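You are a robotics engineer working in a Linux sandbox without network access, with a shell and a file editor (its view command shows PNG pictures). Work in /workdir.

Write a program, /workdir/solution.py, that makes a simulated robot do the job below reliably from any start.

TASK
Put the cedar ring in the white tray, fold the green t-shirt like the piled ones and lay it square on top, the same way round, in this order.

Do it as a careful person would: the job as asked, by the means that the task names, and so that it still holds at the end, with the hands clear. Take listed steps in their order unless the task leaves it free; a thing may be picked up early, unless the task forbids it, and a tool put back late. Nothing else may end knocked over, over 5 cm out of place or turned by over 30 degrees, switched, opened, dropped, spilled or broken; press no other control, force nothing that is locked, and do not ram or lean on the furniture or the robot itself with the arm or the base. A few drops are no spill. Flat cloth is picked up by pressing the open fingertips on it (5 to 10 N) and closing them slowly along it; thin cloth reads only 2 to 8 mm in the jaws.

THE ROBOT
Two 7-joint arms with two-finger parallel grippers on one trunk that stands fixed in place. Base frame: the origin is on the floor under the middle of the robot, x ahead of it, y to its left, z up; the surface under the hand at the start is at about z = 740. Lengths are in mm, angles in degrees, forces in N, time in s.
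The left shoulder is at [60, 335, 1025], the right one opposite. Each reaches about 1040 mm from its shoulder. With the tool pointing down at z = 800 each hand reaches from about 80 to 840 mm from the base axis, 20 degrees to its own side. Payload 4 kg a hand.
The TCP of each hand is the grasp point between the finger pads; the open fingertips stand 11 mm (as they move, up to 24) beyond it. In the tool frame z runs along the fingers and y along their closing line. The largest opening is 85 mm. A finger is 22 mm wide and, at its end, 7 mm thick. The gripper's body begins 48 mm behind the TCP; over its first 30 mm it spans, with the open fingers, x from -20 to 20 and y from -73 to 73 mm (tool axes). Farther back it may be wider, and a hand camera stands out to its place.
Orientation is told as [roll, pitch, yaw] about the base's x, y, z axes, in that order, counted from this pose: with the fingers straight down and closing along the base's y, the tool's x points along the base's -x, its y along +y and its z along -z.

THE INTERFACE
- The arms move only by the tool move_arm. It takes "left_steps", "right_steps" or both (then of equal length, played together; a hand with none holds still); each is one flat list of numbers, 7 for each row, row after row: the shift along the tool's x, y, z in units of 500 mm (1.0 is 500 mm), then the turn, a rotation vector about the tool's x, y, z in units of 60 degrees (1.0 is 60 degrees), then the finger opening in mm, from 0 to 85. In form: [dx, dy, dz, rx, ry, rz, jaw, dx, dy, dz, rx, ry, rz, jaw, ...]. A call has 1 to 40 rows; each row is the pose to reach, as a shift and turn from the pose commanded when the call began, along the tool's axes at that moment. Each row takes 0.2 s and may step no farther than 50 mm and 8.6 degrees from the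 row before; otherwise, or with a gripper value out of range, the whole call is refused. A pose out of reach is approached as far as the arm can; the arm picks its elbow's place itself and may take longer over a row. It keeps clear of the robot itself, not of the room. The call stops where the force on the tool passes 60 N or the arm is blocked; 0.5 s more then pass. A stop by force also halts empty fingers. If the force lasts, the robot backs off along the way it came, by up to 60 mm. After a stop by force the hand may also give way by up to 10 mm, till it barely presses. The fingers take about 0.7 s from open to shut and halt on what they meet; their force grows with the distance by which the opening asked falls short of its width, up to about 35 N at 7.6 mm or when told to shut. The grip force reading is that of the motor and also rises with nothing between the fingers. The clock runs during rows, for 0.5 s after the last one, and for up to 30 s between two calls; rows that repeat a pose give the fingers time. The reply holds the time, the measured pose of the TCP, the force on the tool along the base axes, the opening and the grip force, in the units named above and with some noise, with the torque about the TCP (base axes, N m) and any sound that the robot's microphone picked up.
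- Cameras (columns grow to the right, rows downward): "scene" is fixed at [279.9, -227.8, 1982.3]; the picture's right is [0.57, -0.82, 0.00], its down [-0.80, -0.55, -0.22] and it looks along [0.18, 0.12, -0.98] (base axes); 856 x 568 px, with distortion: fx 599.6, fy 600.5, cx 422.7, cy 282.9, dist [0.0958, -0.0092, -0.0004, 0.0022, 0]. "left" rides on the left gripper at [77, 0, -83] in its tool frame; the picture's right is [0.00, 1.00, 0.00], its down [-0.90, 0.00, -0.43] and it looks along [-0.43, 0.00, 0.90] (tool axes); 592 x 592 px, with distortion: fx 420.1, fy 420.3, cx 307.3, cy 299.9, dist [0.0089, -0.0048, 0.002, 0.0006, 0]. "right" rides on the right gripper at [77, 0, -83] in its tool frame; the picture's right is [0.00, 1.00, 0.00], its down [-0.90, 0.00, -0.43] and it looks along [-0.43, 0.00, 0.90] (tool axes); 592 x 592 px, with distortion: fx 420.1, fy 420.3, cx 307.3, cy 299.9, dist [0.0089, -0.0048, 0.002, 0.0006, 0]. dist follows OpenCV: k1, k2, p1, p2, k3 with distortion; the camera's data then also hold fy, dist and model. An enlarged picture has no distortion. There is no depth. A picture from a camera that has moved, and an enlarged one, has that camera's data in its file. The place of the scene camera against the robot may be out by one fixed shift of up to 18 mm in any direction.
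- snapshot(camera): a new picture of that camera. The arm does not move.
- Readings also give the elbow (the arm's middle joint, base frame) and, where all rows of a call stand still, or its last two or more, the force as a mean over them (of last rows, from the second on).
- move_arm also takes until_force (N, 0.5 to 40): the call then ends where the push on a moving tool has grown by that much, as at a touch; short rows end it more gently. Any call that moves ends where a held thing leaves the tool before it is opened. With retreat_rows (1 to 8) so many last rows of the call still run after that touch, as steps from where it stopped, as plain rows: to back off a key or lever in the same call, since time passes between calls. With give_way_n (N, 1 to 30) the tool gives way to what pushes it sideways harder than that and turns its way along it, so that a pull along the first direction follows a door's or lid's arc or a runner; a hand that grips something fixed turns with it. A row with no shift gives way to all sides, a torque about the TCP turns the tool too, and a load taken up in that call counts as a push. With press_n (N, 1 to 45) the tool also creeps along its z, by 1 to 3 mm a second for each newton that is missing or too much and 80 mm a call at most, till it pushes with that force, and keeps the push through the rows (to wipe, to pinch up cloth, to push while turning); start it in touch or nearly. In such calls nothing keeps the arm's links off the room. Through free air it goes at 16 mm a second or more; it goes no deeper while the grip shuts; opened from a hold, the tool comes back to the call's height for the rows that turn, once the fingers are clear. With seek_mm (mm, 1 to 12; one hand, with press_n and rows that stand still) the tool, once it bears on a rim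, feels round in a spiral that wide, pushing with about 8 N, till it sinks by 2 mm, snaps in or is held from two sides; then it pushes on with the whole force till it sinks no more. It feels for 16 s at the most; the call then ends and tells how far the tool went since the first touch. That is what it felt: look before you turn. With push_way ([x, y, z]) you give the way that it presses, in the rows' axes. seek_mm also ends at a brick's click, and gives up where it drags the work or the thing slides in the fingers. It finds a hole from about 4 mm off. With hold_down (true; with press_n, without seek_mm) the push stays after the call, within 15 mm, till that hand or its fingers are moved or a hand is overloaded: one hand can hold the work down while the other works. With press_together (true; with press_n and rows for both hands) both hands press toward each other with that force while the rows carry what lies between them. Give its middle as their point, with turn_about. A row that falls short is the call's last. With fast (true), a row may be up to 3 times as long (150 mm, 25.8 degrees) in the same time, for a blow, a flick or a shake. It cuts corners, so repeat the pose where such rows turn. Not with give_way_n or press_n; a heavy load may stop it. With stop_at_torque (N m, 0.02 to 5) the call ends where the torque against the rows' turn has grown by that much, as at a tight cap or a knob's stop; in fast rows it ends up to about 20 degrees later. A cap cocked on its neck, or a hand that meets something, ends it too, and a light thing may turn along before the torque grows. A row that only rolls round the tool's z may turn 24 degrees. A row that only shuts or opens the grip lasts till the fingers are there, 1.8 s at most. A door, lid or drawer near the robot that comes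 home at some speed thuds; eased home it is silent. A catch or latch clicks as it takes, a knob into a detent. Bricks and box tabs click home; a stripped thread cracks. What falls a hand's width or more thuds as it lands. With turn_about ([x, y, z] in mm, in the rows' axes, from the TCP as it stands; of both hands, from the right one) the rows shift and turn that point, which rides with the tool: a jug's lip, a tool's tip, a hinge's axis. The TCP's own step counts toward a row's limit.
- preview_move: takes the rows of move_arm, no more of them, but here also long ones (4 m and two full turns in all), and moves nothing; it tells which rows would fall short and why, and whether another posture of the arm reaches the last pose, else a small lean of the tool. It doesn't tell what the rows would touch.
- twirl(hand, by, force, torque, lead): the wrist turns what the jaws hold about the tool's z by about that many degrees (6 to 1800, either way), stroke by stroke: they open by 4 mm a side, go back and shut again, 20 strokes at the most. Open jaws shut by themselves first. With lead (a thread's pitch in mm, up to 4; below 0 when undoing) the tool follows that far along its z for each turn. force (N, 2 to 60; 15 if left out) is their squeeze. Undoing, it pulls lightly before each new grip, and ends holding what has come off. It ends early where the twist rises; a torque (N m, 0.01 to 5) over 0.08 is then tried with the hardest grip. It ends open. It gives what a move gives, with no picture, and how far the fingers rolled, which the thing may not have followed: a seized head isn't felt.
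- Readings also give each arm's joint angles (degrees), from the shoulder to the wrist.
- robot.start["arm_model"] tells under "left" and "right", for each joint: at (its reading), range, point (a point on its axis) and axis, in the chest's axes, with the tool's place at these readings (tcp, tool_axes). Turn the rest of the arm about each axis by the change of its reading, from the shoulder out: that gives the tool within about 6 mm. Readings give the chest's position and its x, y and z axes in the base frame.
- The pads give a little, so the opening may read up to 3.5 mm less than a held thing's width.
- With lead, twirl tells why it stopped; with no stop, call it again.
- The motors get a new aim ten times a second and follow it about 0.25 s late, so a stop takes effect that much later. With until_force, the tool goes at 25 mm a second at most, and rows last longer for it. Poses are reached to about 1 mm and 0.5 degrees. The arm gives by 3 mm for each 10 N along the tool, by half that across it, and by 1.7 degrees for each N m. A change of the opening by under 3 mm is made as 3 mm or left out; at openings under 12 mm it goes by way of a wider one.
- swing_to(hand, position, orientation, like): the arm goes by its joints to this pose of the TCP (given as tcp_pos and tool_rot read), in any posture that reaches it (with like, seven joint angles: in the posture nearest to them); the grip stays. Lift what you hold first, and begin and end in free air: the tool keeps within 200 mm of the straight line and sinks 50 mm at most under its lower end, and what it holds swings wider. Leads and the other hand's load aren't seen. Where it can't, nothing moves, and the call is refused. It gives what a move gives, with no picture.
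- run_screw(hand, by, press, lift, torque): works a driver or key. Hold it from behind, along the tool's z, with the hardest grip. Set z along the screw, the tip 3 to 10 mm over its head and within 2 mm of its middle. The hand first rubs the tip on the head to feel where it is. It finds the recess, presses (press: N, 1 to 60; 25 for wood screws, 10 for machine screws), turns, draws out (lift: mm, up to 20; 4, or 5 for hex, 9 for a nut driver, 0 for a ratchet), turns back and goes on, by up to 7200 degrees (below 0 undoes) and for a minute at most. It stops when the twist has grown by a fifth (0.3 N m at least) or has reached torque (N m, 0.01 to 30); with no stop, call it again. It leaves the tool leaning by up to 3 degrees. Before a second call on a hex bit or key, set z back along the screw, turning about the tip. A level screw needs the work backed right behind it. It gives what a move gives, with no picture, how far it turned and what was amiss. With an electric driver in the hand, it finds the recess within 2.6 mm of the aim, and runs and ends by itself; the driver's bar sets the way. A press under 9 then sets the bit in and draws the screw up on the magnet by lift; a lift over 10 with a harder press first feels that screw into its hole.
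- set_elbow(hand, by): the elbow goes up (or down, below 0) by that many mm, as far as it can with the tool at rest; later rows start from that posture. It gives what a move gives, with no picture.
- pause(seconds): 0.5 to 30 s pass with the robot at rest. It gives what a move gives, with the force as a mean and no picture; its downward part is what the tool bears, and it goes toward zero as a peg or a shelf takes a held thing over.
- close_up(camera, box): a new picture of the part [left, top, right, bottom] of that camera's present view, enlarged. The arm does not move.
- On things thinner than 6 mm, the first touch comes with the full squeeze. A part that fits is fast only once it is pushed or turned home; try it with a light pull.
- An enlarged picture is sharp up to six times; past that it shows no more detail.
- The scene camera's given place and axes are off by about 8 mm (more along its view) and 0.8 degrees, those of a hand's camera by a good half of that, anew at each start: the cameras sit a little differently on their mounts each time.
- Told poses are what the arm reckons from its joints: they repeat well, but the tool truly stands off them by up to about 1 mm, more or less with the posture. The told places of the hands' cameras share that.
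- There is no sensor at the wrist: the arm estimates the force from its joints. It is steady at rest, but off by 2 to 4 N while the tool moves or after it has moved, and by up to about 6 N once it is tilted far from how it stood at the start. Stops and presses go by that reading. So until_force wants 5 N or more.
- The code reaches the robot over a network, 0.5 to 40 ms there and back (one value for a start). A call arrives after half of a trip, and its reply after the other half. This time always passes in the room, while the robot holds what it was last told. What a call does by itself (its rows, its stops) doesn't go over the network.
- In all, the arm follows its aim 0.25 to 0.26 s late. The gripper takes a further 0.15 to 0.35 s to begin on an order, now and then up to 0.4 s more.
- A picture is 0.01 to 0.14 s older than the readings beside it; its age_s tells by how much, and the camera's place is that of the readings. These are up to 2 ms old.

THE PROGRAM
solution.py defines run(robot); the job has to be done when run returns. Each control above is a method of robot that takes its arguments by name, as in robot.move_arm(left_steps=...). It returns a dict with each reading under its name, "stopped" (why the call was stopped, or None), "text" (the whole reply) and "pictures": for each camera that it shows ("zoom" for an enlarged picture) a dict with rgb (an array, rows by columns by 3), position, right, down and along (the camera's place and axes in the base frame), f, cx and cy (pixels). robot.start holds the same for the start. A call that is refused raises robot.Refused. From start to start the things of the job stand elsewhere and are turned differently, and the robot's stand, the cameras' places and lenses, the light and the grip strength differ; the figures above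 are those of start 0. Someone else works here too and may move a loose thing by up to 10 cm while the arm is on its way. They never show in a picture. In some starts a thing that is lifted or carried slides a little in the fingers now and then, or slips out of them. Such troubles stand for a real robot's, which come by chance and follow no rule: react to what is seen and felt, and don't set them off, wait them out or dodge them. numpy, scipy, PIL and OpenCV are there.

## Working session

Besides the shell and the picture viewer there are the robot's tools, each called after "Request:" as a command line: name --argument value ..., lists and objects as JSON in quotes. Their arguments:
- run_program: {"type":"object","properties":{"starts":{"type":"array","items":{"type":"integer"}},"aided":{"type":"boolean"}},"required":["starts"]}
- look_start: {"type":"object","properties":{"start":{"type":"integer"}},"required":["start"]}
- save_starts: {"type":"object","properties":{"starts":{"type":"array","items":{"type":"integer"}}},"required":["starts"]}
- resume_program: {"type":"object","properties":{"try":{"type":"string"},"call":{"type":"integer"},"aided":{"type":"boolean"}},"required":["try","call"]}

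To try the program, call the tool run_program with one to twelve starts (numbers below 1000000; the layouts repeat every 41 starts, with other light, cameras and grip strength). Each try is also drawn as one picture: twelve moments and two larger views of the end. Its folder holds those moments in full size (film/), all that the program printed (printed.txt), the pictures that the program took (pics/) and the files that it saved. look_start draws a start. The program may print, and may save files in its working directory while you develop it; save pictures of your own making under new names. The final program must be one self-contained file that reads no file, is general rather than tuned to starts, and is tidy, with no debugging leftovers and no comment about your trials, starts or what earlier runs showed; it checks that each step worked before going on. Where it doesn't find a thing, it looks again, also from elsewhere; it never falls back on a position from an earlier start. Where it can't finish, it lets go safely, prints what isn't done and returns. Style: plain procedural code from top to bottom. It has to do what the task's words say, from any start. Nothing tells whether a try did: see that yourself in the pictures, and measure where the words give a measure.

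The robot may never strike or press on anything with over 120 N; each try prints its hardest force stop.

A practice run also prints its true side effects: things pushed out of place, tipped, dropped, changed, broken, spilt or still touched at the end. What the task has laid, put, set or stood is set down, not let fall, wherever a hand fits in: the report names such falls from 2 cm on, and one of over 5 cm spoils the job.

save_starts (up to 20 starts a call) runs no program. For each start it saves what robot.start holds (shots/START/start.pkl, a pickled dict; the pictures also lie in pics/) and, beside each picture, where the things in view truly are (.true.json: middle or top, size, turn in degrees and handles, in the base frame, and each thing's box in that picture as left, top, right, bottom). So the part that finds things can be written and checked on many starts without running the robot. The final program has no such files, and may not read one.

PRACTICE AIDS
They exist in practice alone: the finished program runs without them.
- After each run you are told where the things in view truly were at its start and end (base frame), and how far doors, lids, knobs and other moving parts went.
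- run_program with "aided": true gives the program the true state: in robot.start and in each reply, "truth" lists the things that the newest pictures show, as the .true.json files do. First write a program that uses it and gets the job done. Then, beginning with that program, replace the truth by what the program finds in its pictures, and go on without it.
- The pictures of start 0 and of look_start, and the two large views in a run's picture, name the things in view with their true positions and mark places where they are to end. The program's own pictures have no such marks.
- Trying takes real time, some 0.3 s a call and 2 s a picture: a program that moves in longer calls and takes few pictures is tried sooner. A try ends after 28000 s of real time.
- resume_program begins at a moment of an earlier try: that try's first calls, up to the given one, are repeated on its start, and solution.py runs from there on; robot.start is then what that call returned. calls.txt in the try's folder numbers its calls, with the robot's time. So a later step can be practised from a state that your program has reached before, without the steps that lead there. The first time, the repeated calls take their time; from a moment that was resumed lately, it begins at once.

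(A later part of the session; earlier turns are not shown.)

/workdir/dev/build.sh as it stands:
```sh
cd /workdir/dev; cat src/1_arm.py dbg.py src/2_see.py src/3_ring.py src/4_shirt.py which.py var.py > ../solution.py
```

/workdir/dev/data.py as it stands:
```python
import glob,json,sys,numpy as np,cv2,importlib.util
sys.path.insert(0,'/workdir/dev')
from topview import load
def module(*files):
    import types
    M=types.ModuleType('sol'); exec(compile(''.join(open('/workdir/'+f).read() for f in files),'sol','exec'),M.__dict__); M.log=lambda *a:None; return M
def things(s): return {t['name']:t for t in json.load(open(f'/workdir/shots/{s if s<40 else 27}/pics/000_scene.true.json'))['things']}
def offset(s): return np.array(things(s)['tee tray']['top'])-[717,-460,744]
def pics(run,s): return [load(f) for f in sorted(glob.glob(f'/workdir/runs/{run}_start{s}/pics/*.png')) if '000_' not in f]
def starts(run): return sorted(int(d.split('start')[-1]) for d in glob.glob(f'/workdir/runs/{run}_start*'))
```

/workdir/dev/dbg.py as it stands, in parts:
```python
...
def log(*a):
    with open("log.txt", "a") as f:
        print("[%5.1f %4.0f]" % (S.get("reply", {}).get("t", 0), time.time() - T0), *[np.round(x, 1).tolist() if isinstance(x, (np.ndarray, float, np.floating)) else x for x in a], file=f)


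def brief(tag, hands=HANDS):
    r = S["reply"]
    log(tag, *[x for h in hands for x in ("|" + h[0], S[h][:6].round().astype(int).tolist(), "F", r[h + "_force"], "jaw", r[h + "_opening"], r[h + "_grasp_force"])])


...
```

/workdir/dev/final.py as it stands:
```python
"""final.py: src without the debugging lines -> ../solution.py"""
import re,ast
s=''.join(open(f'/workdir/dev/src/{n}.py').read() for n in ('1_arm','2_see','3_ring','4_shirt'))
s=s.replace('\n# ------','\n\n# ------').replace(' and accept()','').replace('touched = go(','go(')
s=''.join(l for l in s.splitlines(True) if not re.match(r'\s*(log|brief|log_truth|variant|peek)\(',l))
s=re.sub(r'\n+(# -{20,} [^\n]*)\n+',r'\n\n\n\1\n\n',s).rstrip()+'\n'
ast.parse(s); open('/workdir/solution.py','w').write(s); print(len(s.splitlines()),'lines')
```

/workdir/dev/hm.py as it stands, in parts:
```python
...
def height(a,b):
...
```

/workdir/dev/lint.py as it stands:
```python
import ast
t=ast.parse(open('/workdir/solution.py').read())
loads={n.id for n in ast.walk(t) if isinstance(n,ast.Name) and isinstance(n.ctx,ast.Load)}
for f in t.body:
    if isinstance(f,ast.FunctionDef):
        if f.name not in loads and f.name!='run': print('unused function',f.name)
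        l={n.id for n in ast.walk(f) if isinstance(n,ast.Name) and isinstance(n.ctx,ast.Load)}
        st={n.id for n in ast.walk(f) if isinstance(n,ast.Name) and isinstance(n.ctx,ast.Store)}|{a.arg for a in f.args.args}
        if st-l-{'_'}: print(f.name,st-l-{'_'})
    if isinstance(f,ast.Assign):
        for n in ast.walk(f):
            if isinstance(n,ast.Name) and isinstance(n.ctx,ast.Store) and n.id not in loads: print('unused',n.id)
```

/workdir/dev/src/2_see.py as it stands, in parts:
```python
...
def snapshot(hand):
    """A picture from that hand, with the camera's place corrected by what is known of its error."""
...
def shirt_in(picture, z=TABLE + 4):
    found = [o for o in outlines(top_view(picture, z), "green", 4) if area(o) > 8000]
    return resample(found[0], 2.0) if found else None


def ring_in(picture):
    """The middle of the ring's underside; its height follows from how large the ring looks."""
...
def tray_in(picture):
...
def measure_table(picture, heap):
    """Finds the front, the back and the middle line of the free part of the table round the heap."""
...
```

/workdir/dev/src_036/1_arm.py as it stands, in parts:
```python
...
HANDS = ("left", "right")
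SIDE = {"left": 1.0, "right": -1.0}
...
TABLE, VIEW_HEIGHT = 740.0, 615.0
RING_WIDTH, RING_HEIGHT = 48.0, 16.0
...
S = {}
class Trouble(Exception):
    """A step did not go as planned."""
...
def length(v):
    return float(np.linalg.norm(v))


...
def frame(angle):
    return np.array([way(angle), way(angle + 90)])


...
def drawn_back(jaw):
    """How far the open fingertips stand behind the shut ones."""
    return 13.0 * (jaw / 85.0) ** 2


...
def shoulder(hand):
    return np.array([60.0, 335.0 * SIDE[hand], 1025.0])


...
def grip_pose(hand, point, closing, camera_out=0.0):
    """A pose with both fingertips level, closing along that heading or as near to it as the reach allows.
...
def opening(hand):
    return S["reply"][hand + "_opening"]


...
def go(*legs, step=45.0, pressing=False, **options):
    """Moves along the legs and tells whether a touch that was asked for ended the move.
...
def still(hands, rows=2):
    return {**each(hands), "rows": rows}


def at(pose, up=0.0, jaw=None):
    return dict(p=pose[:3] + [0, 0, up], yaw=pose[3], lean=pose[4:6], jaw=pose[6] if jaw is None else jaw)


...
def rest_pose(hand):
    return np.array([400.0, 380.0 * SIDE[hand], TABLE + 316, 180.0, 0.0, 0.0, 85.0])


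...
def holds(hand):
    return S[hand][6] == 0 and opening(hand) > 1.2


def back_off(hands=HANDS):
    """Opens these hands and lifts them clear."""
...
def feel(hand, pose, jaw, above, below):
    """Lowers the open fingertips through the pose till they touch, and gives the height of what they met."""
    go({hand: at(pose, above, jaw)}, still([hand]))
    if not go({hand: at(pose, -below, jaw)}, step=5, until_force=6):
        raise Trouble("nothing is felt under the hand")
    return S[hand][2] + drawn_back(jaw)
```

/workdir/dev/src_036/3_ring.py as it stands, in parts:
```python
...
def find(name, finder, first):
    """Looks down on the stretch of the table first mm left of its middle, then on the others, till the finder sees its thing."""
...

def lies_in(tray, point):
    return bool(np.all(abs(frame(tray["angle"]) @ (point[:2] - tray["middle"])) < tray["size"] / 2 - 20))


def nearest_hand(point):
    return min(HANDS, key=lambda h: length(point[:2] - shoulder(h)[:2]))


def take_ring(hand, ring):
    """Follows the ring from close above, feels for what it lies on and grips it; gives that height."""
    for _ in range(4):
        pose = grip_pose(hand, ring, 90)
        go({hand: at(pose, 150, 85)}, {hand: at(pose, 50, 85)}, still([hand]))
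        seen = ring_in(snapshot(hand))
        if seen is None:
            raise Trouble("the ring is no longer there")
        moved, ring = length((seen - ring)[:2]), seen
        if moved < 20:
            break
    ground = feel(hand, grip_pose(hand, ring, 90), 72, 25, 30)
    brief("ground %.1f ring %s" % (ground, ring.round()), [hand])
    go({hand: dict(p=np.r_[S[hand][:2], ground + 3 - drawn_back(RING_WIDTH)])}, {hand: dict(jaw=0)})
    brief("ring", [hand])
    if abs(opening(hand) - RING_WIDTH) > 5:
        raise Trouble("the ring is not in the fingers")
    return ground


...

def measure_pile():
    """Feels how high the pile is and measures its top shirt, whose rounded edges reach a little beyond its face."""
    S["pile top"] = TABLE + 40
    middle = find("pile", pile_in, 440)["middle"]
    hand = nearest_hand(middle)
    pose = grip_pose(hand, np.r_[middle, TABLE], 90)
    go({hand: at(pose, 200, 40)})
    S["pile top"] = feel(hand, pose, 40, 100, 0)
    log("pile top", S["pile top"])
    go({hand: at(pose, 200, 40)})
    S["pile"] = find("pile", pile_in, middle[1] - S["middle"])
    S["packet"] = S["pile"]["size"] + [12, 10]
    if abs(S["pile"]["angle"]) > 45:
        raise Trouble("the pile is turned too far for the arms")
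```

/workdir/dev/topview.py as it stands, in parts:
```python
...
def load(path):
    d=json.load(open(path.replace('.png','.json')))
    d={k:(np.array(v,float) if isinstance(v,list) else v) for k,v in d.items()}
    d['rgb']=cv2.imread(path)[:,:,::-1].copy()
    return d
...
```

View /workdir/dev/t.png

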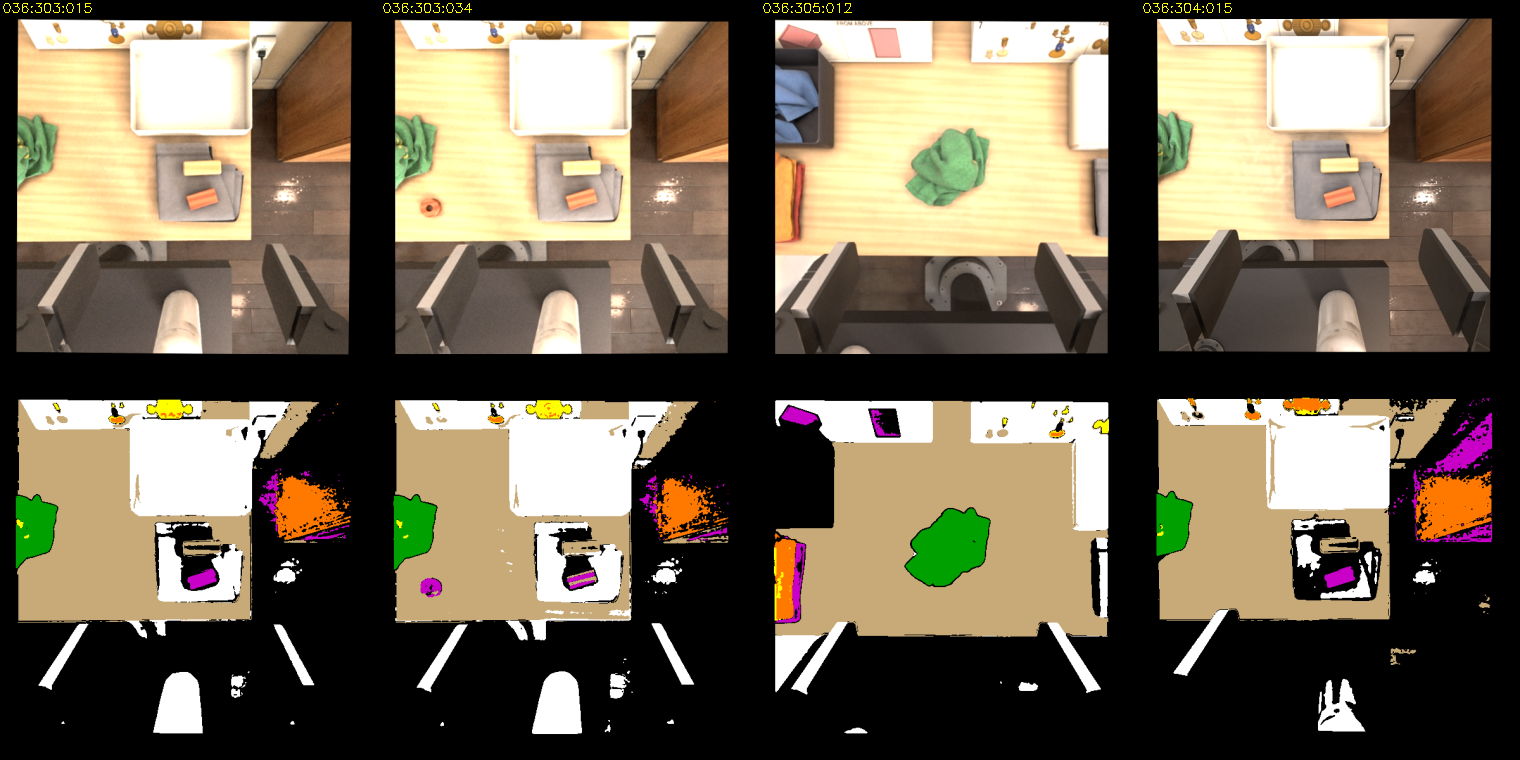

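```bash
cd /workdir/dev; python - <<'E'
s=open('src/3_ring.py').read()
a=s.index('def lies_in(tray'); b=s.index('def nearest_hand')
s=s[:a]+'''def room_in(tray, point):
    """How far the point lies inside the tray's walls, along each of the tray's sides."""
    return tray["size"] / 2 - abs(frame(tray["angle"]) @ (point[:2] - tray["middle"]))


'''+s[b:]
a=s.index('def take_ring'); b=s.index('def measure_pile')
s=s[:a]+'''def take_ring(hand, ring, grip):
    """Follows the ring from close above, feels for what it lies on and grips it; gives that height."""
    for _ in range(4):
        pose = grip_pose(hand, ring, *grip)
        go({hand: at(pose, 150, 85)}, {hand: at(pose, 50, 85)}, still([hand]))
        seen = ring_in(snapshot(hand))
        if seen is None:
            raise Trouble("the ring is no longer there")
        moved, ring = length((seen - ring)[:2]), seen
        if moved < 20:
            break
    ground = feel(hand, grip_pose(hand, ring, *grip), 72, 25, 30)
    brief("ground %.1f ring %s" % (ground, ring.round()), [hand])
    go({hand: dict(p=np.r_[S[hand][:2], ground + 3 - drawn_back(RING_WIDTH)])}, {hand: dict(jaw=0)})
    brief("ring", [hand])
    if abs(opening(hand) - RING_WIDTH) > 5:
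        raise Trouble("the ring is not in the fingers")
    return ground


def set_ring_down(hand, way_points, height, grip=(90, 0)):
    """Carries the ring at that height and lowers it at the last point till it touches."""
    poses = [grip_pose(hand, np.r_[xy, height], *grip) for xy in way_points]
    go({hand: dict(p=np.r_[S[hand][:2], height])}, *[{hand: at(q)} for q in poses], {hand: at(poses[-1], TABLE + 22 - height)}, still([hand]), step=35)
    touched = go({hand: at(poses[-1], TABLE - 12 - height)}, step=5, until_force=6)
    brief("set %s" % touched, [hand])
    go({hand: dict(jaw=70), "rows": 2}, {hand: dict(by=[0, 0, 150])})


def move_ring(hand, ring, tray):
    """Brings the ring to the tray's middle over the nearest long wall; or, without a tray, to where both hands reach it."""
    go({h: at(rest_pose(h)) for h in HANDS if h != hand})
    if tray is None:
        ground = take_ring(hand, ring, (90, 0))
        set_ring_down(hand, [[S["front"] + 85, ring[1] - SIDE[hand] * 150], S["spot"]], ground + 20)
        return
    room = room_in(tray, ring)
    beside, within = tray["middle"] + np.array([[-25, -SIDE[hand] * (tray["size"][1] / 2 + 50)], [-25, -SIDE[hand] * 25]]) @ frame(tray["angle"])
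    if room.min() > 0:
        grip = (tray["angle"] + 90, 0) if room[1] > min(room[0], 85) else (tray["angle"], 90)
        set_ring_down(hand, [within], take_ring(hand, ring, grip) + 18, grip)
    else:
        take_ring(hand, ring, (90, 0))
        set_ring_down(hand, [beside, within], TABLE + 72)


def put_ring_in_tray():
    """Where one hand does not reach both the ring and the tray, the ring changes hands on the table.

    A ring that has slipped into the tray is taken again and set down, if the fingers have room there.
    """
    tray, aside, slipped, retakes = find("tray", tray_in, -440), 440, False, 0
    for _ in range(10):
        try:
            ring = find("ring", ring_in, aside)
            aside, hand = ring[1] - S["middle"], nearest_hand(tray["middle"])
            log("ring at", ring, slipped, tray)
            if length((ring - shoulder(hand))[:2]) > 700 and nearest_hand(ring) != hand:
                hand = nearest_hand(ring)
                move_ring(hand, ring, None)
            else:
                tray = find("tray", tray_in, tray["middle"][1] - S["middle"])
                room = room_in(tray, ring)
                if room.min() > 0 and (not slipped or room.max() < 70 or retakes == 2):
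                    return
                retakes += room.min() > 0
                move_ring(hand, ring, tray)
            aside, slipped = S[hand][1] - S["middle"], False
        except Trouble as trouble:
            log("trouble", trouble)
            print("Setback:", trouble)
            slipped = True
            for h in HANDS:
                if holds(h) and S[h][2] > TABLE + 55:
                    set_ring_down(h, [S["spot"]], S[h][2])
            back_off()
    raise Trouble("the ring is not in the tray")


'''+s[b:]
open('src/3_ring.py','w').write(s)
E
cat dbg.py var.py which.py mkres.py; cat > ty.py <<'E'
from gain import *
M=module('dev/src/1_arm.py','dev/src/2_see.py','dev/src/3_ring.py')
for run in ('027','033','036'):
  for s in starts(run):
    fs=[f for f in sorted(glob.glob(f'/workdir/runs/{run}_start{s}/pics/*.png')) if '000_' not in f]
    ps=[dict(load(f),camera='left' if 'left' in f else 'right') for f in fs[:6]]
    M.S.clear(); off=offset(s%41); o=M.shirt_in(ps[0]); M.measure_table(ps[3],M.shirt_in(ps[3]))
    t=M.tray_in([p for p in ps if p['camera']=='right'][0])
    print(s,np.round([M.S['front']-330-off[0],M.S['back']-833-off[0],M.S['middle']-off[1]]),t and (np.round(t['middle']-[717,-460]-off[:2]),t['size'].round(),round(t['angle'],1)),M.S['left wood'].round(2),M.S['right wood'].round(2))
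E
python ty.py
```

```text
# ---------------------------------------------------------------- debugging (not in the final program)
import time
T0 = time.time()
V = {}


def log(*a):
    with open("log.txt", "a") as f:
        print("[%5.1f %4.0f]" % (S.get("reply", {}).get("t", 0), time.time() - T0), *[np.round(x, 1).tolist() if isinstance(x, (np.ndarray, float, np.floating)) else x for x in a], file=f)


def brief(tag, hands=HANDS):
    r = S["reply"]
    log(tag, *[x for h in hands for x in ("|" + h[0], S[h][:6].round().astype(int).tolist(), "F", r[h + "_force"], "jaw", r[h + "_opening"], r[h + "_grasp_force"])])


def log_truth(r):
    S["pictures"] = S.get("pictures", 0) + 1
    for g in r.get("truth", []):
        if g["name"] == "green t-shirt":
            log("  pic", S["pictures"], "tee", np.array(g["own_corners"]).astype(int), "neck", g["neck"], "open", g["lies_open"], "top", g["top_z"], "corners", np.array(g["corners"]).astype(int)[:, :2])
        if g["name"] == "cedar ring" and "pile top" not in S:
            log("  pic", S["pictures"], "ring", g["centre"])


def stereo(xy):
    for dy in (-60, 60):
        lean = -CAMERA_TILT * way(180)
        place = np.r_[xy[0] - 25, xy[1] + dy - 20 * (xy[1] - S["middle"] > 300), TABLE + 420] - tool_axes(180, lean) @ CAMERA_PLACE
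        go({"left": dict(p=place, yaw=180, lean=lean, jaw=85)})
        S["robot"].snapshot(camera="left")


def peek():
    log_truth(S["robot"].snapshot(camera="scene"))
    S["pictures"] -= 1




def accept():
    return True


def variant(robot):
    global MOST_STEPS
    MOST_STEPS = 12


def which(start):
    d = {(523, 148): 0, (413, 203): 1, (431, 160): 2, (491, 390): 3, (466, 420): 4, (435, 326): 5, (444, 122): 6, (427, 336): 7, (494, 360): 8, (404, 219): 9, (441, 318): 10, (417, 194): 11, (407, 213): 12, (502, 209): 13, (414, 199): 14, (438, 141): 15, (516, 383): 16, (450, 429): 17, (447, 310): 18, (438, 137): 19, (500, 406): 20, (430, 332): 21, (426, 173): 22, (459, 292): 23, (486, 242): 24, (481, 253): 25, (492, 232): 26, (428, 168): 27, (411, 206): 28, (408, 212): 29, (421, 185): 30, (424, 177): 31, (508, 192): 32, (409, 209): 33, (499, 379): 34, (402, 223): 35, (530, 324): 36, (415, 197): 37, (417, 193): 38, (424, 181): 39}
    p = start["left_tcp_pos"]
    return d[min(d, key=lambda k: abs(k[0] - p[0]) + abs(k[1] - p[1]))]
"""mkres.py RUN_START:CALL,... FILE -> solution.py that resumes any of those moments and runs job() from FILE"""
import subprocess,pickle,os
from data import *
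def know(run,s):
    M=module('dev/src/1_arm.py','dev/src/2_see.py'); P=[]
    for f in [f for f in sorted(glob.glob(f'/workdir/runs/{run}_start{s}/pics/*_left.png')) if '000_' not in f]:
        P.append(dict(load(f),camera='left'))
        if len(P)>16: break
    M.shirt_in(P[0]); e=M.camera_error(P[1:3]); M.S['pile top']=782
    for p in P: p['position']=p['position']-e*(.5+.5*(p['position'][2]-740)/615)@[p['right'],p['down']]
    M.measure_table(P[3],M.shirt_in(P[3])); pile=[q for q in (M.pile_in(p) for p in P if p['position'][2]>1250) if q][-1]
    return dict(front=float(M.S['front']),back=float(M.S['back']),middle=float(M.S['middle']),error=e.tolist(),pm=pile['middle'].tolist(),ps=pile['size'].tolist(),pa=float(pile['angle']),start=s)
K={}
for item in sys.argv[1].split(','):
    name,call=item.split(':'); run,s=name.split('_')
    t=float([l for l in open(f'/workdir/runs/{run}_start{s}/calls.txt') if l.split()[0]==call][0].split()[1])
    K[t]=know(run,int(s))
subprocess.run(['sh','/workdir/dev/build.sh'])
open('/workdir/solution.py','a').write(f'''

KNOW = {K!r}


def peek():
    log_truth(S["robot"].snapshot(camera="scene"))


def run(robot):
    S.clear()
    S.update({{h: np.array([0, 0, 0, 180.0, 0, 0, 85.0]) for h in HANDS}}, robot=robot, setbacks=0)
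    note(robot.start, HANDS)
    variant(robot)
    k = KNOW[min(KNOW, key=lambda t: abs(t - robot.start["t"]))]
    S.update({{"front": k["front"], "back": k["back"], "middle": k["middle"], "left error": np.array(k["error"]), "pile top": 782.0, "start": k["start"]}})
    S["pile"] = dict(middle=np.array(k["pm"]), size=np.array(k["ps"]), angle=k["pa"])
    S["packet"] = S["pile"]["size"] + [12, 10]
    for h in HANDS:
        S[h][6] = min(opening(h), 85)
    try:
        job()
    except Trouble as trouble:
        log("trouble", trouble)


'''+open(sys.argv[2]).read()); print(K)
100 [ 10.   5. -14.] (array([ 5., -3.]), array([230., 303.]), 0.0) [4.99 0.26 0.33] [4.88 0.26 0.32]
101 [  9.   7. -20.] (array([6., 4.]), array([233., 300.]), 0.0) [4.98 0.22 0.34] [4.75 0.17 0.29]
102 [ 11.   9. -23.] (array([ 2., -6.]), array([235., 301.]), -0.9) [5.27 0.17 0.29] [5.1  0.21 0.31]
103 [  7.  -5. -21.] (array([ 6., -1.]), array([208., 283.]), 0.0) [4.92 0.19 0.26] [4.99 0.19 0.22]
104 [ 10.   3. -12.] (array([5., 0.]), array([225., 301.]), 0.0) [5.18 0.16 0.32] [4.94 0.19 0.32]
105 [ 12.   2. -16.] (array([-2.,  3.]), array([222., 293.]), 0.0) [5.15 0.16 0.29] [5.18 0.19 0.31]
106 [  5.  -6. -27.] (array([-3.,  7.]), array([225., 297.]), 0.0) [4.94 0.2  0.32] [4.95 0.2  0.29]
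107 [  6.   7. -21.] (array([ 7., -6.]), array([230., 300.]), 0.0) [4.91 0.19 0.3 ] [4.96 0.14 0.29]
108 [  6.   6. -14.] (array([0., 7.]), array([232., 285.]), 0.0) [5.04 0.15 0.27] [4.88 0.16 0.29]
109 [ 7.  7. -9.] (array([ 5., -3.]), array([230., 299.]), 0.0) [5.24 0.21 0.29] [5.22 0.2  0.27]
110 [ 11.   4. -23.] (array([6., 1.]), array([225., 302.]), 0.0) [4.88 0.16 0.28] [5.   0.15 0.28]
111 [  5.   6. -12.] (array([ 7., -8.]), array([229., 301.]), 0.0) [5.16 0.23 0.36] [5.15 0.18 0.32]
200 [  4.  -4. -16.] (array([ 3., -7.]), array([217., 282.]), 0.0) [4.91 0.18 0.26] [5.   0.2  0.25]
201 [  6.   0. -32.] (array([ 3., -2.]), array([225., 283.]), 0.0) [5.02 0.14 0.26] [4.94 0.16 0.27]
202 [  8.  10. -10.] (array([ 4., 10.]), array([236., 281.]), 0.0) [4.9  0.24 0.31] [4.65 0.22 0.33]
203 [10.  5. -9.] (array([ 0., -2.]), array([229., 285.]), 0.0) [5.24 0.16 0.28] [5.11 0.13 0.25]
204 [  9.  -1. -15.] (array([-0., -6.]), array([228., 303.]), 0.0) [5.1  0.19 0.3 ] [5.02 0.2  0.31]
205 [ -2.  -7. -12.] (array([-1., -8.]), array([217., 284.]), 0.0) [5.04 0.19 0.34] [4.93 0.19 0.36]
206 [ -3. -11. -20.] (array([-1., -5.]), array([213., 267.]), 0.0) [5.02 0.22 0.37] [5.03 0.19 0.35]
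207 [  3.   6. -23.] (array([7., 5.]), array([227., 299.]), 0.0) [4.95 0.23 0.31] [5.2  0.2  0.29]
208 [  9.   5. -13.] (array([7., 8.]), array([229., 299.]), 0.0) [4.88 0.19 0.33] [5.   0.16 0.3 ]
209 [  5.  -5. -15.] (array([-1., -1.]), array([222., 297.]), 0.0) [4.86 0.23 0.38] [4.99 0.16 0.34]
210 [  7.  11. -17.] (array([ 6., -1.]), array([238., 303.]), 0.0) [5.03 0.22 0.34] [5.23 0.24 0.35]
211 [ -3.  -4. -24.] (array([ 1., -4.]), array([219., 299.]), 0.0) [4.99 0.18 0.3 ] [5.21 0.19 0.28]
300 [ 10.   8. -18.] (array([9., 6.]), array([230., 302.]), 0.0) [5.16 0.24 0.35] [4.99 0.17 0.32]
301 [ -5. -14. -12.] (array([-5.,  3.]), array([213., 289.]), 0.0) [5.08 0.19 0.28] [4.42 0.18 0.26]
302 [  5.  -5. -11.] (array([-2.,  4.]), array([225., 293.]), 0.0) [4.99 0.19 0.32] [4.96 0.2  0.33]
303 [13.  6. -6.] (array([ 1., 20.]), array([236., 280.]), 0.0) [4.91 0.19 0.3 ] [4.73 0.25 0.34]
304 [ 13.   6. -18.] (array([8., 6.]), array([227., 302.]), 0.0) [4.82 0.19 0.29] [5.01 0.2  0.29]
305 [ -1.  -1. -21.] (array([0., 1.]), array([228., 299.]), 0.0) [4.94 0.22 0.31] [4.82 0.22 0.34]
306 [  4.  14. -21.] (array([-4.,  6.]), array([227., 300.]), 0.5) [5.28 0.17 0.32] [5.04 0.23 0.35]
307 [  7.  -7. -19.] (array([-0.,  1.]), array([217., 302.]), 0.0) [5.01 0.19 0.3 ] [4.99 0.18 0.3 ]
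308 [ 0.  2. -9.] (array([ 7., -8.]), array([219., 302.]), 0.0) [5.16 0.11 0.24] [5.16 0.19 0.29]
309 [  6.   6. -22.] (array([3., 7.]), array([230., 299.]), 0.0) [4.92 0.19 0.31] [4.97 0.2  0.33]
310 [  3.   7. -18.] (array([ 8., -3.]), array([227., 287.]), 0.0) [5.18 0.17 0.31] [5.08 0.17 0.31]
311 [  6.  -1. -18.] (array([3., 1.]), array([222., 303.]), 0.0) [5.11 0.18 0.36] [4.91 0.2  0.38]
```

```bash
cd /workdir/dev; python - <<'E'
s=open('src/3_ring.py').read()
a=s.index('def move_ring'); b=s.index('def measure_pile')
s=s[:a]+'''def hand_over(hand, ring):
    """Brings the ring to the place on the table that both hands reach."""
    ground = take_ring(hand, ring, (90, 0))
    set_ring_down(hand, [[S["front"] + 85, ring[1] - SIDE[hand] * 150], S["spot"]], ground + 20)


def bring_to_tray(hand, ring, tray):
    """Sets the ring down near the tray's middle; next to a wall of the tray the fingers close along that wall."""
    room = room_in(tray, ring)
    grip = (tray["angle"], 90 * np.sign(room[1])) if abs(room[1]) < 85 and room[1] < room[0] else (90, 0)
    beside, within = [tray["middle"] - [20, SIDE[hand] * across] @ frame(tray["angle"]) for across in (tray["size"][1] / 2 + 50, 25)]
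    height = take_ring(hand, ring, grip) + 20
    if room.min() > 8:
        set_ring_down(hand, [within], height, grip)
    else:
        set_ring_down(hand, [beside, within], max(height, TABLE + 72), grip)


def put_ring_in_tray():
    """Where one hand does not reach both the ring and the tray, the ring changes hands on the table.

    A ring that has slipped into the tray is taken again and set down, if the fingers have room there.
    """
    tray, aside, slipped, retakes = find("tray", tray_in, -440), 440, False, 0
    for _ in range(10):
        try:
            ring = find("ring", ring_in, aside)
            aside, hand = ring[1] - S["middle"], nearest_hand(tray["middle"])
            log("ring at", ring, slipped, tray)
            if length((ring - shoulder(hand))[:2]) > 700 and nearest_hand(ring) != hand:
                hand = nearest_hand(ring)
                hand_over(hand, ring)
            else:
                tray = find("tray", tray_in, tray["middle"][1] - S["middle"])
                room = room_in(tray, ring)
                if room.min() > 8:
                    if not slipped or room.max() < 85 or retakes == 2:
                        return
                    retakes += 1
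                bring_to_tray(hand, ring, tray)
            aside, slipped = S[hand][1] - S["middle"], False
        except Trouble as trouble:
            log("trouble", trouble)
            print("Setback:", trouble)
            slipped = True
            for h in HANDS:
                if holds(h) and S[h][2] > TABLE + 55:
                    set_ring_down(h, [S["spot"]], S[h][2])
            back_off()
    raise Trouble("the ring is not in the tray")


'''+s[b:]
s=s.replace('''    """Follows the ring from close above, feels for what it lies on and grips it; gives that height."""
''','''    """Follows the ring from close above, feels for what it lies on and grips it; gives that height."""
    go({h: at(rest_pose(h)) for h in HANDS if h != hand})
''')
open('src/3_ring.py','w').write(s)
E
cat > j2.py <<'E'
def job():
    S["spot"] = np.array([S["front"] + 85, -20.0])
    S["right"][6] = 0
    back_off()
    put_ring_in_tray()
    log("done")
E
sed -n 30,40p ../runs/036_start302/calls.txt; python mkres.py 036_302:36 j2.py >/dev/null; sed -i 's/tray_in, -440), 440, False, 0/tray_in, -440), -440, True, 0/' ../solution.py; ls ../runs/036_start302/pics | grep png | head -14 | tr '\n' ' '
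```

```text
30 61.9 s move_arm
31 64.3 s move_arm
32 66.3 s move_arm
33 70.0 s move_arm
34 74.1 s move_arm
35 76.1 s move_arm
36 78.8 s move_arm
37 80.5 s move_arm
38 83.3 s move_arm
39 83.3 s snapshot
40 85.9 s move_arm
000_left.png 000_right.png 000_scene.png 006_left.png 009_left.png 011_left.png 012_left.png 015_right.png 017_left.png 021_left.png 031_left.png 033_right.png 037_right.png 050_left.png 
```

```bash
cd /workdir/dev; sed -n 1,48p ../runs/036_start302/calls.txt | tr '\n' ';'; ls ../runs/036_start302/pics | grep png | head -20 | tr '\n' ' '
```

```text
1 7.5 s swing_to;2 15.1 s swing_to;3 18.1 s move_arm;4 18.1 s snapshot;5 22.1 s move_arm;6 22.1 s snapshot;7 25.2 s move_arm;8 25.3 s snapshot;9 25.4 s snapshot;10 28.8 s move_arm;11 28.8 s snapshot;12 31.1 s move_arm;13 31.1 s snapshot;14 31.9 s move_arm;15 35.8 s move_arm;16 35.8 s snapshot;17 37.0 s move_arm;18 38.7 s move_arm;19 40.8 s move_arm;20 45.3 s move_arm;21 47.3 s move_arm;22 49.6 s move_arm;23 51.9 s move_arm;24 51.9 s snapshot;25 55.2 s move_arm;26 55.2 s snapshot;27 56.8 s move_arm;28 60.7 s move_arm;29 60.7 s snapshot;30 61.9 s move_arm;31 64.3 s move_arm;32 66.3 s move_arm;33 70.0 s move_arm;34 74.1 s move_arm;35 76.1 s move_arm;36 78.8 s move_arm;37 80.5 s move_arm;38 83.3 s move_arm;39 83.3 s snapshot;40 85.9 s move_arm;41 85.9 s snapshot;42 86.7 s move_arm;43 86.7 s snapshot;44 89.0 s move_arm;45 93.3 s swing_to;46 93.3 s snapshot;47 95.3 s move_arm;48 96.8 s move_arm;000_left.png 000_right.png 000_scene.png 006_left.png 009_left.png 011_left.png 012_left.png 015_right.png 017_left.png 021_left.png 031_left.png 033_right.png 037_right.png 050_left.png 053_right.png 055_right.png 059_left.png 066_left.png 070_left.png 082_left.png 
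```

```bash
cd /workdir/dev; python - <<'E'
s=open('src/3_ring.py').read()
s=s.replace('''                if holds(h) and S[h][2] > TABLE + 55:''','''                if holds(h) and S[h][2] > TABLE + 55 and "left the tool" not in str(trouble):''')
open('src/3_ring.py','w').write(s)
E
python mkres.py 036_302:33 j2.py >/dev/null; sed -i 's/tray_in, -440), 440, False, 0/tray_in, -440), -440, True, 0/' ../solution.py; grep -c "440), -440, True" ../solution.py
```

```text
1
```

Request:
resume_program --try "036_start302" --call 33

```text
start 302: the program ran to its end; ended at 96 s after 20 calls; force stops 0; side effects: none; picture: runs/039_start302/film.png
truly, at the start (base frame, mm): cedar ring middle [435.0, 455.0, 790.0], turned -81.0 degrees; tee tray top [667.0, -460.0, 744.0], turned -90.0 degrees; green t-shirt middle [518.0, 4.0, 772.0], its own corners (two of the hem, then the upper outer ends) [[439.0, 0.0, 741.0], [511.0, 9.0, 741.0], [567.0, -94.0, 741.0], [463.0, 81.0, 741.0]], the middle of its top edge [602.0, -18.0, 745.0], 20% lying open; brush middle [470.0, -485.0, 784.0], turned -88.0 degrees; cedar block middle [395.0, -485.0, 779.0], turned -73.0 degrees; folded grey shorts middle [436.0, -482.0, 763.0], turned -89.0 degrees; folded orange t-shirt middle [436.0, 460.0, 771.0], turned -89.0 degrees; folded red t-shirt middle [435.0, 452.0, 750.0], turned -91.0 degrees; folded black shorts middle [423.0, -492.0, 747.0], turned -91.0 degrees
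truly, at the end (base frame, mm): cedar ring middle [651.0, -431.0, 752.0], turned -75.0 degrees; tee tray top [667.0, -460.0, 744.0], turned -90.0 degrees; green t-shirt middle [518.0, 4.0, 772.0], its own corners (two of the hem, then the upper outer ends) [[439.0, 0.0, 741.0], [511.0, 9.0, 741.0], [567.0, -94.0, 741.0], [463.0, 81.0, 741.0]], the middle of its top edge [602.0, -18.0, 745.0], 20% lying open; folded orange t-shirt middle [436.0, 460.0, 771.0], turned -89.0 degrees; folded red t-shirt middle [435.0, 452.0, 750.0], turned -91.0 degrees; blue shorts middle [671.0, 430.0, 775.0], its own corners (two of the hem, then the upper outer ends) [[622.0, 446.0, 745.0], [664.0, 330.0, 745.0], [705.0, 379.0, 745.0], [702.0, 423.0, 745.0]], the middle of its top edge [765.0, 459.0, 749.0], 26% lying open; tub middle [667.0, 430.0, 777.0], turned -90.0 degrees
```

```bash
cd /workdir/dev; cat > j2.py <<'E'
def job():
    S["spot"] = np.array([S["front"] + 85, -20.0])
    back_off()
    for xy, grip in (((667, -356), (0, 90)), ((660, -280), (0, 90)), ((600, -440), (90, 0)), ((635, -360), (0, 90))):
        ring = find("ring", ring_in, -440)
        take_ring("right", ring, grip)
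        set_ring_down("right", [xy], TABLE + 72, grip)
        log("placed", xy)
        put_ring_in_tray()
    log("done")
E
python mkres.py 036_302:33 j2.py >/dev/null; sed -i 's/tray_in, -440), 440, False, 0/tray_in, -440), -440, True, 0/' ../solution.py
```

```text
(no output)
```

Request:
resume_program --try "036_start302" --call 33

```text
start 302: the program ran to its end; ended at 233 s after 112 calls; force stops 0; side effects: none; picture: runs/040_start302/film.png
truly, at the start (base frame, mm): cedar ring middle [435.0, 455.0, 790.0], turned -81.0 degrees; tee tray top [667.0, -460.0, 744.0], turned -90.0 degrees; green t-shirt middle [518.0, 4.0, 772.0], its own corners (two of the hem, then the upper outer ends) [[439.0, 0.0, 741.0], [511.0, 9.0, 741.0], [567.0, -94.0, 741.0], [463.0, 81.0, 741.0]], the middle of its top edge [602.0, -18.0, 745.0], 20% lying open; brush middle [470.0, -485.0, 784.0], turned -88.0 degrees; cedar block middle [395.0, -485.0, 779.0], turned -73.0 degrees; folded grey shorts middle [436.0, -482.0, 763.0], turned -89.0 degrees; folded orange t-shirt middle [436.0, 460.0, 771.0], turned -89.0 degrees; folded red t-shirt middle [435.0, 452.0, 750.0], turned -91.0 degrees; folded black shorts middle [423.0, -492.0, 747.0], turned -91.0 degrees
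truly, at the end (base frame, mm): cedar ring middle [636.0, -366.0, 752.0], turned -75.0 degrees; tee tray top [668.0, -459.0, 744.0], turned -90.0 degrees; green t-shirt middle [518.0, 4.0, 772.0], its own corners (two of the hem, then the upper outer ends) [[439.0, 0.0, 741.0], [511.0, 9.0, 741.0], [567.0, -94.0, 741.0], [463.0, 81.0, 741.0]], the middle of its top edge [602.0, -18.0, 745.0], 20% lying open; folded orange t-shirt middle [436.0, 460.0, 771.0], turned -89.0 degrees; folded red t-shirt middle [435.0, 452.0, 750.0], turned -91.0 degrees; blue shorts middle [671.0, 430.0, 775.0], its own corners (two of the hem, then the upper outer ends) [[622.0, 446.0, 745.0], [664.0, 330.0, 745.0], [705.0, 379.0, 745.0], [702.0, 423.0, 745.0]], the middle of its top edge [765.0, 459.0, 749.0], 26% lying open; tub middle [667.0, 430.0, 777.0], turned -90.0 degrees
```

```bash
cd /workdir; d=$(ls -d runs/* | tail -1); echo $d; cut -c1-200 $d/log.txt | sed 's/{.middle.*//'
```

```text
runs/040_start302
[ 84.5   21] ground 744.8 ring [ 650. -450.  740.] |r [651, -450, 736, 90, 0, 0] F [1.3, 0.1, 1.3] jaw 72.4 0.3
[ 86.5   23] ring |r [650, -450, 743, 90, 0, 0] F [1.8, 0.2, -0.7] jaw 46.4 23.1
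[ 90.5   28] set True |r [668, -356, 743, 90, 0, 0] F [0.1, 0.3, 0.1] jaw 46.4 22.8
[ 93.3   30] placed (667, -356)
[ 98.7   40] ring at [663.4, -358.5, 740.0] True 
[107.6   51] ground 744.7 ring [ 672. -355.  740.] |r [673, -356, 735, 90, 0, 0] F [0.0, 0.6, 1.5] jaw 72.4 0.5
[109.6   52] ring |r [672, -356, 743, 90, 0, 0] F [1.9, -1.0, -2.2] jaw 46.4 22.6
[113.3   57] set True |r [647, -431, 743, 90, 0, 0] F [1.7, -1.4, -0.8] jaw 46.4 22.4
[118.8   63] ring at [643.8, -433.9, 740.0] False 
[128.6   77] ground 744.7 ring [ 652. -431.  740.] |r [652, -431, 735, 90, 0, 0] F [2.7, 1.3, 1.3] jaw 72.4 0.0
[130.9   79] ring |r [652, -431, 744, 90, 0, 0] F [2.0, -0.6, -0.5] jaw 46.4 22.5
[135.5   84] set True |r [661, -280, 740, 90, 0, 0] F [1.0, 0.9, 0.1] jaw 46.4 23.2
[137.6   86] placed (660, -280)
[144.6   96] ring at [656.9, -283.4, 740.0] True 
[155.8  108] ground 740.7 ring [ 657. -290.  740.] |r [659, -290, 731, 270, 0, 0] F [0.1, 0.1, 1.1] jaw 72.4 0.0
[158.0  110] ring |r [658, -289, 739, 270, 0, 0] F [1.3, -0.7, -2.3] jaw 46.8 23.0
[162.8  117] set True |r [648, -430, 743, 270, 0, 0] F [2.3, 0.0, -0.1] jaw 46.8 22.6
[168.1  122] ring at [643.9, -423.3, 740.0] False 
[179.4  136] ground 750.5 ring [ 635. -370.  740.] |r [636, -371, 741, 180, 0, 0] F [0.5, -0.9, 0.9] jaw 72.4 0.1
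[181.4  139] ring |r [635, -370, 750, 180, 0, 0] F [2.3, -1.0, -1.7] jaw 46.8 22.1
[185.2  143] set True |r [600, -440, 750, 180, 0, 0] F [0.2, -0.7, 0.5] jaw 46.8 22.7
[187.3  144] placed (600, -440)
[190.4  150] ring at [603.7, -437.1, 740.0] True 
[198.9  160] ground 744.6 ring [ 600. -437.  740.] |r [600, -437, 735, 180, 0, 0] F [1.9, -0.3, -0.2] jaw 72.4 0.7
[200.9  162] ring |r [600, -436, 743, 180, 0, 0] F [0.9, -0.1, -0.1] jaw 46.4 22.5
[204.4  166] set True |r [648, -430, 743, 180, 0, 0] F [0.8, -0.6, 0.0] jaw 46.4 22.9
[210.0  172] ring at [650.7, -426.8, 740.0] False 
[220.6  184] ground 744.9 ring [ 658. -424.  740.] |r [660, -424, 736, 90, 0, 0] F [1.1, 0.5, 0.6] jaw 72.4 0.0
[222.6  186] ring |r [658, -424, 744, 90, 0, 0] F [1.2, -0.5, -0.5] jaw 46.4 22.9
[226.4  191] set True |r [636, -360, 744, 90, 0, 0] F [0.9, -1.0, -0.7] jaw 46.4 22.8
[228.5  192] placed (635, -360)
[232.4  198] ring at [631.8, -363.4, 740.0] True 
[233.2  200] done
```

```bash
cd /workdir; python dev/final.py; python dev/lint.py; cp solution.py dev/final_041.py; cd dev; timeout 500 python m7.py 13 3 8 2>&1 | tail -8 | cut -c1-200; cd ..; cmp solution.py dev/final_041.py
```

```text
1030 lines
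13 [0. 0. 0.]
  time 304 111
3 [-100.  100.    0.]
  time 304 111
8 [ 50. 150.   0.]
  time 303 110
```

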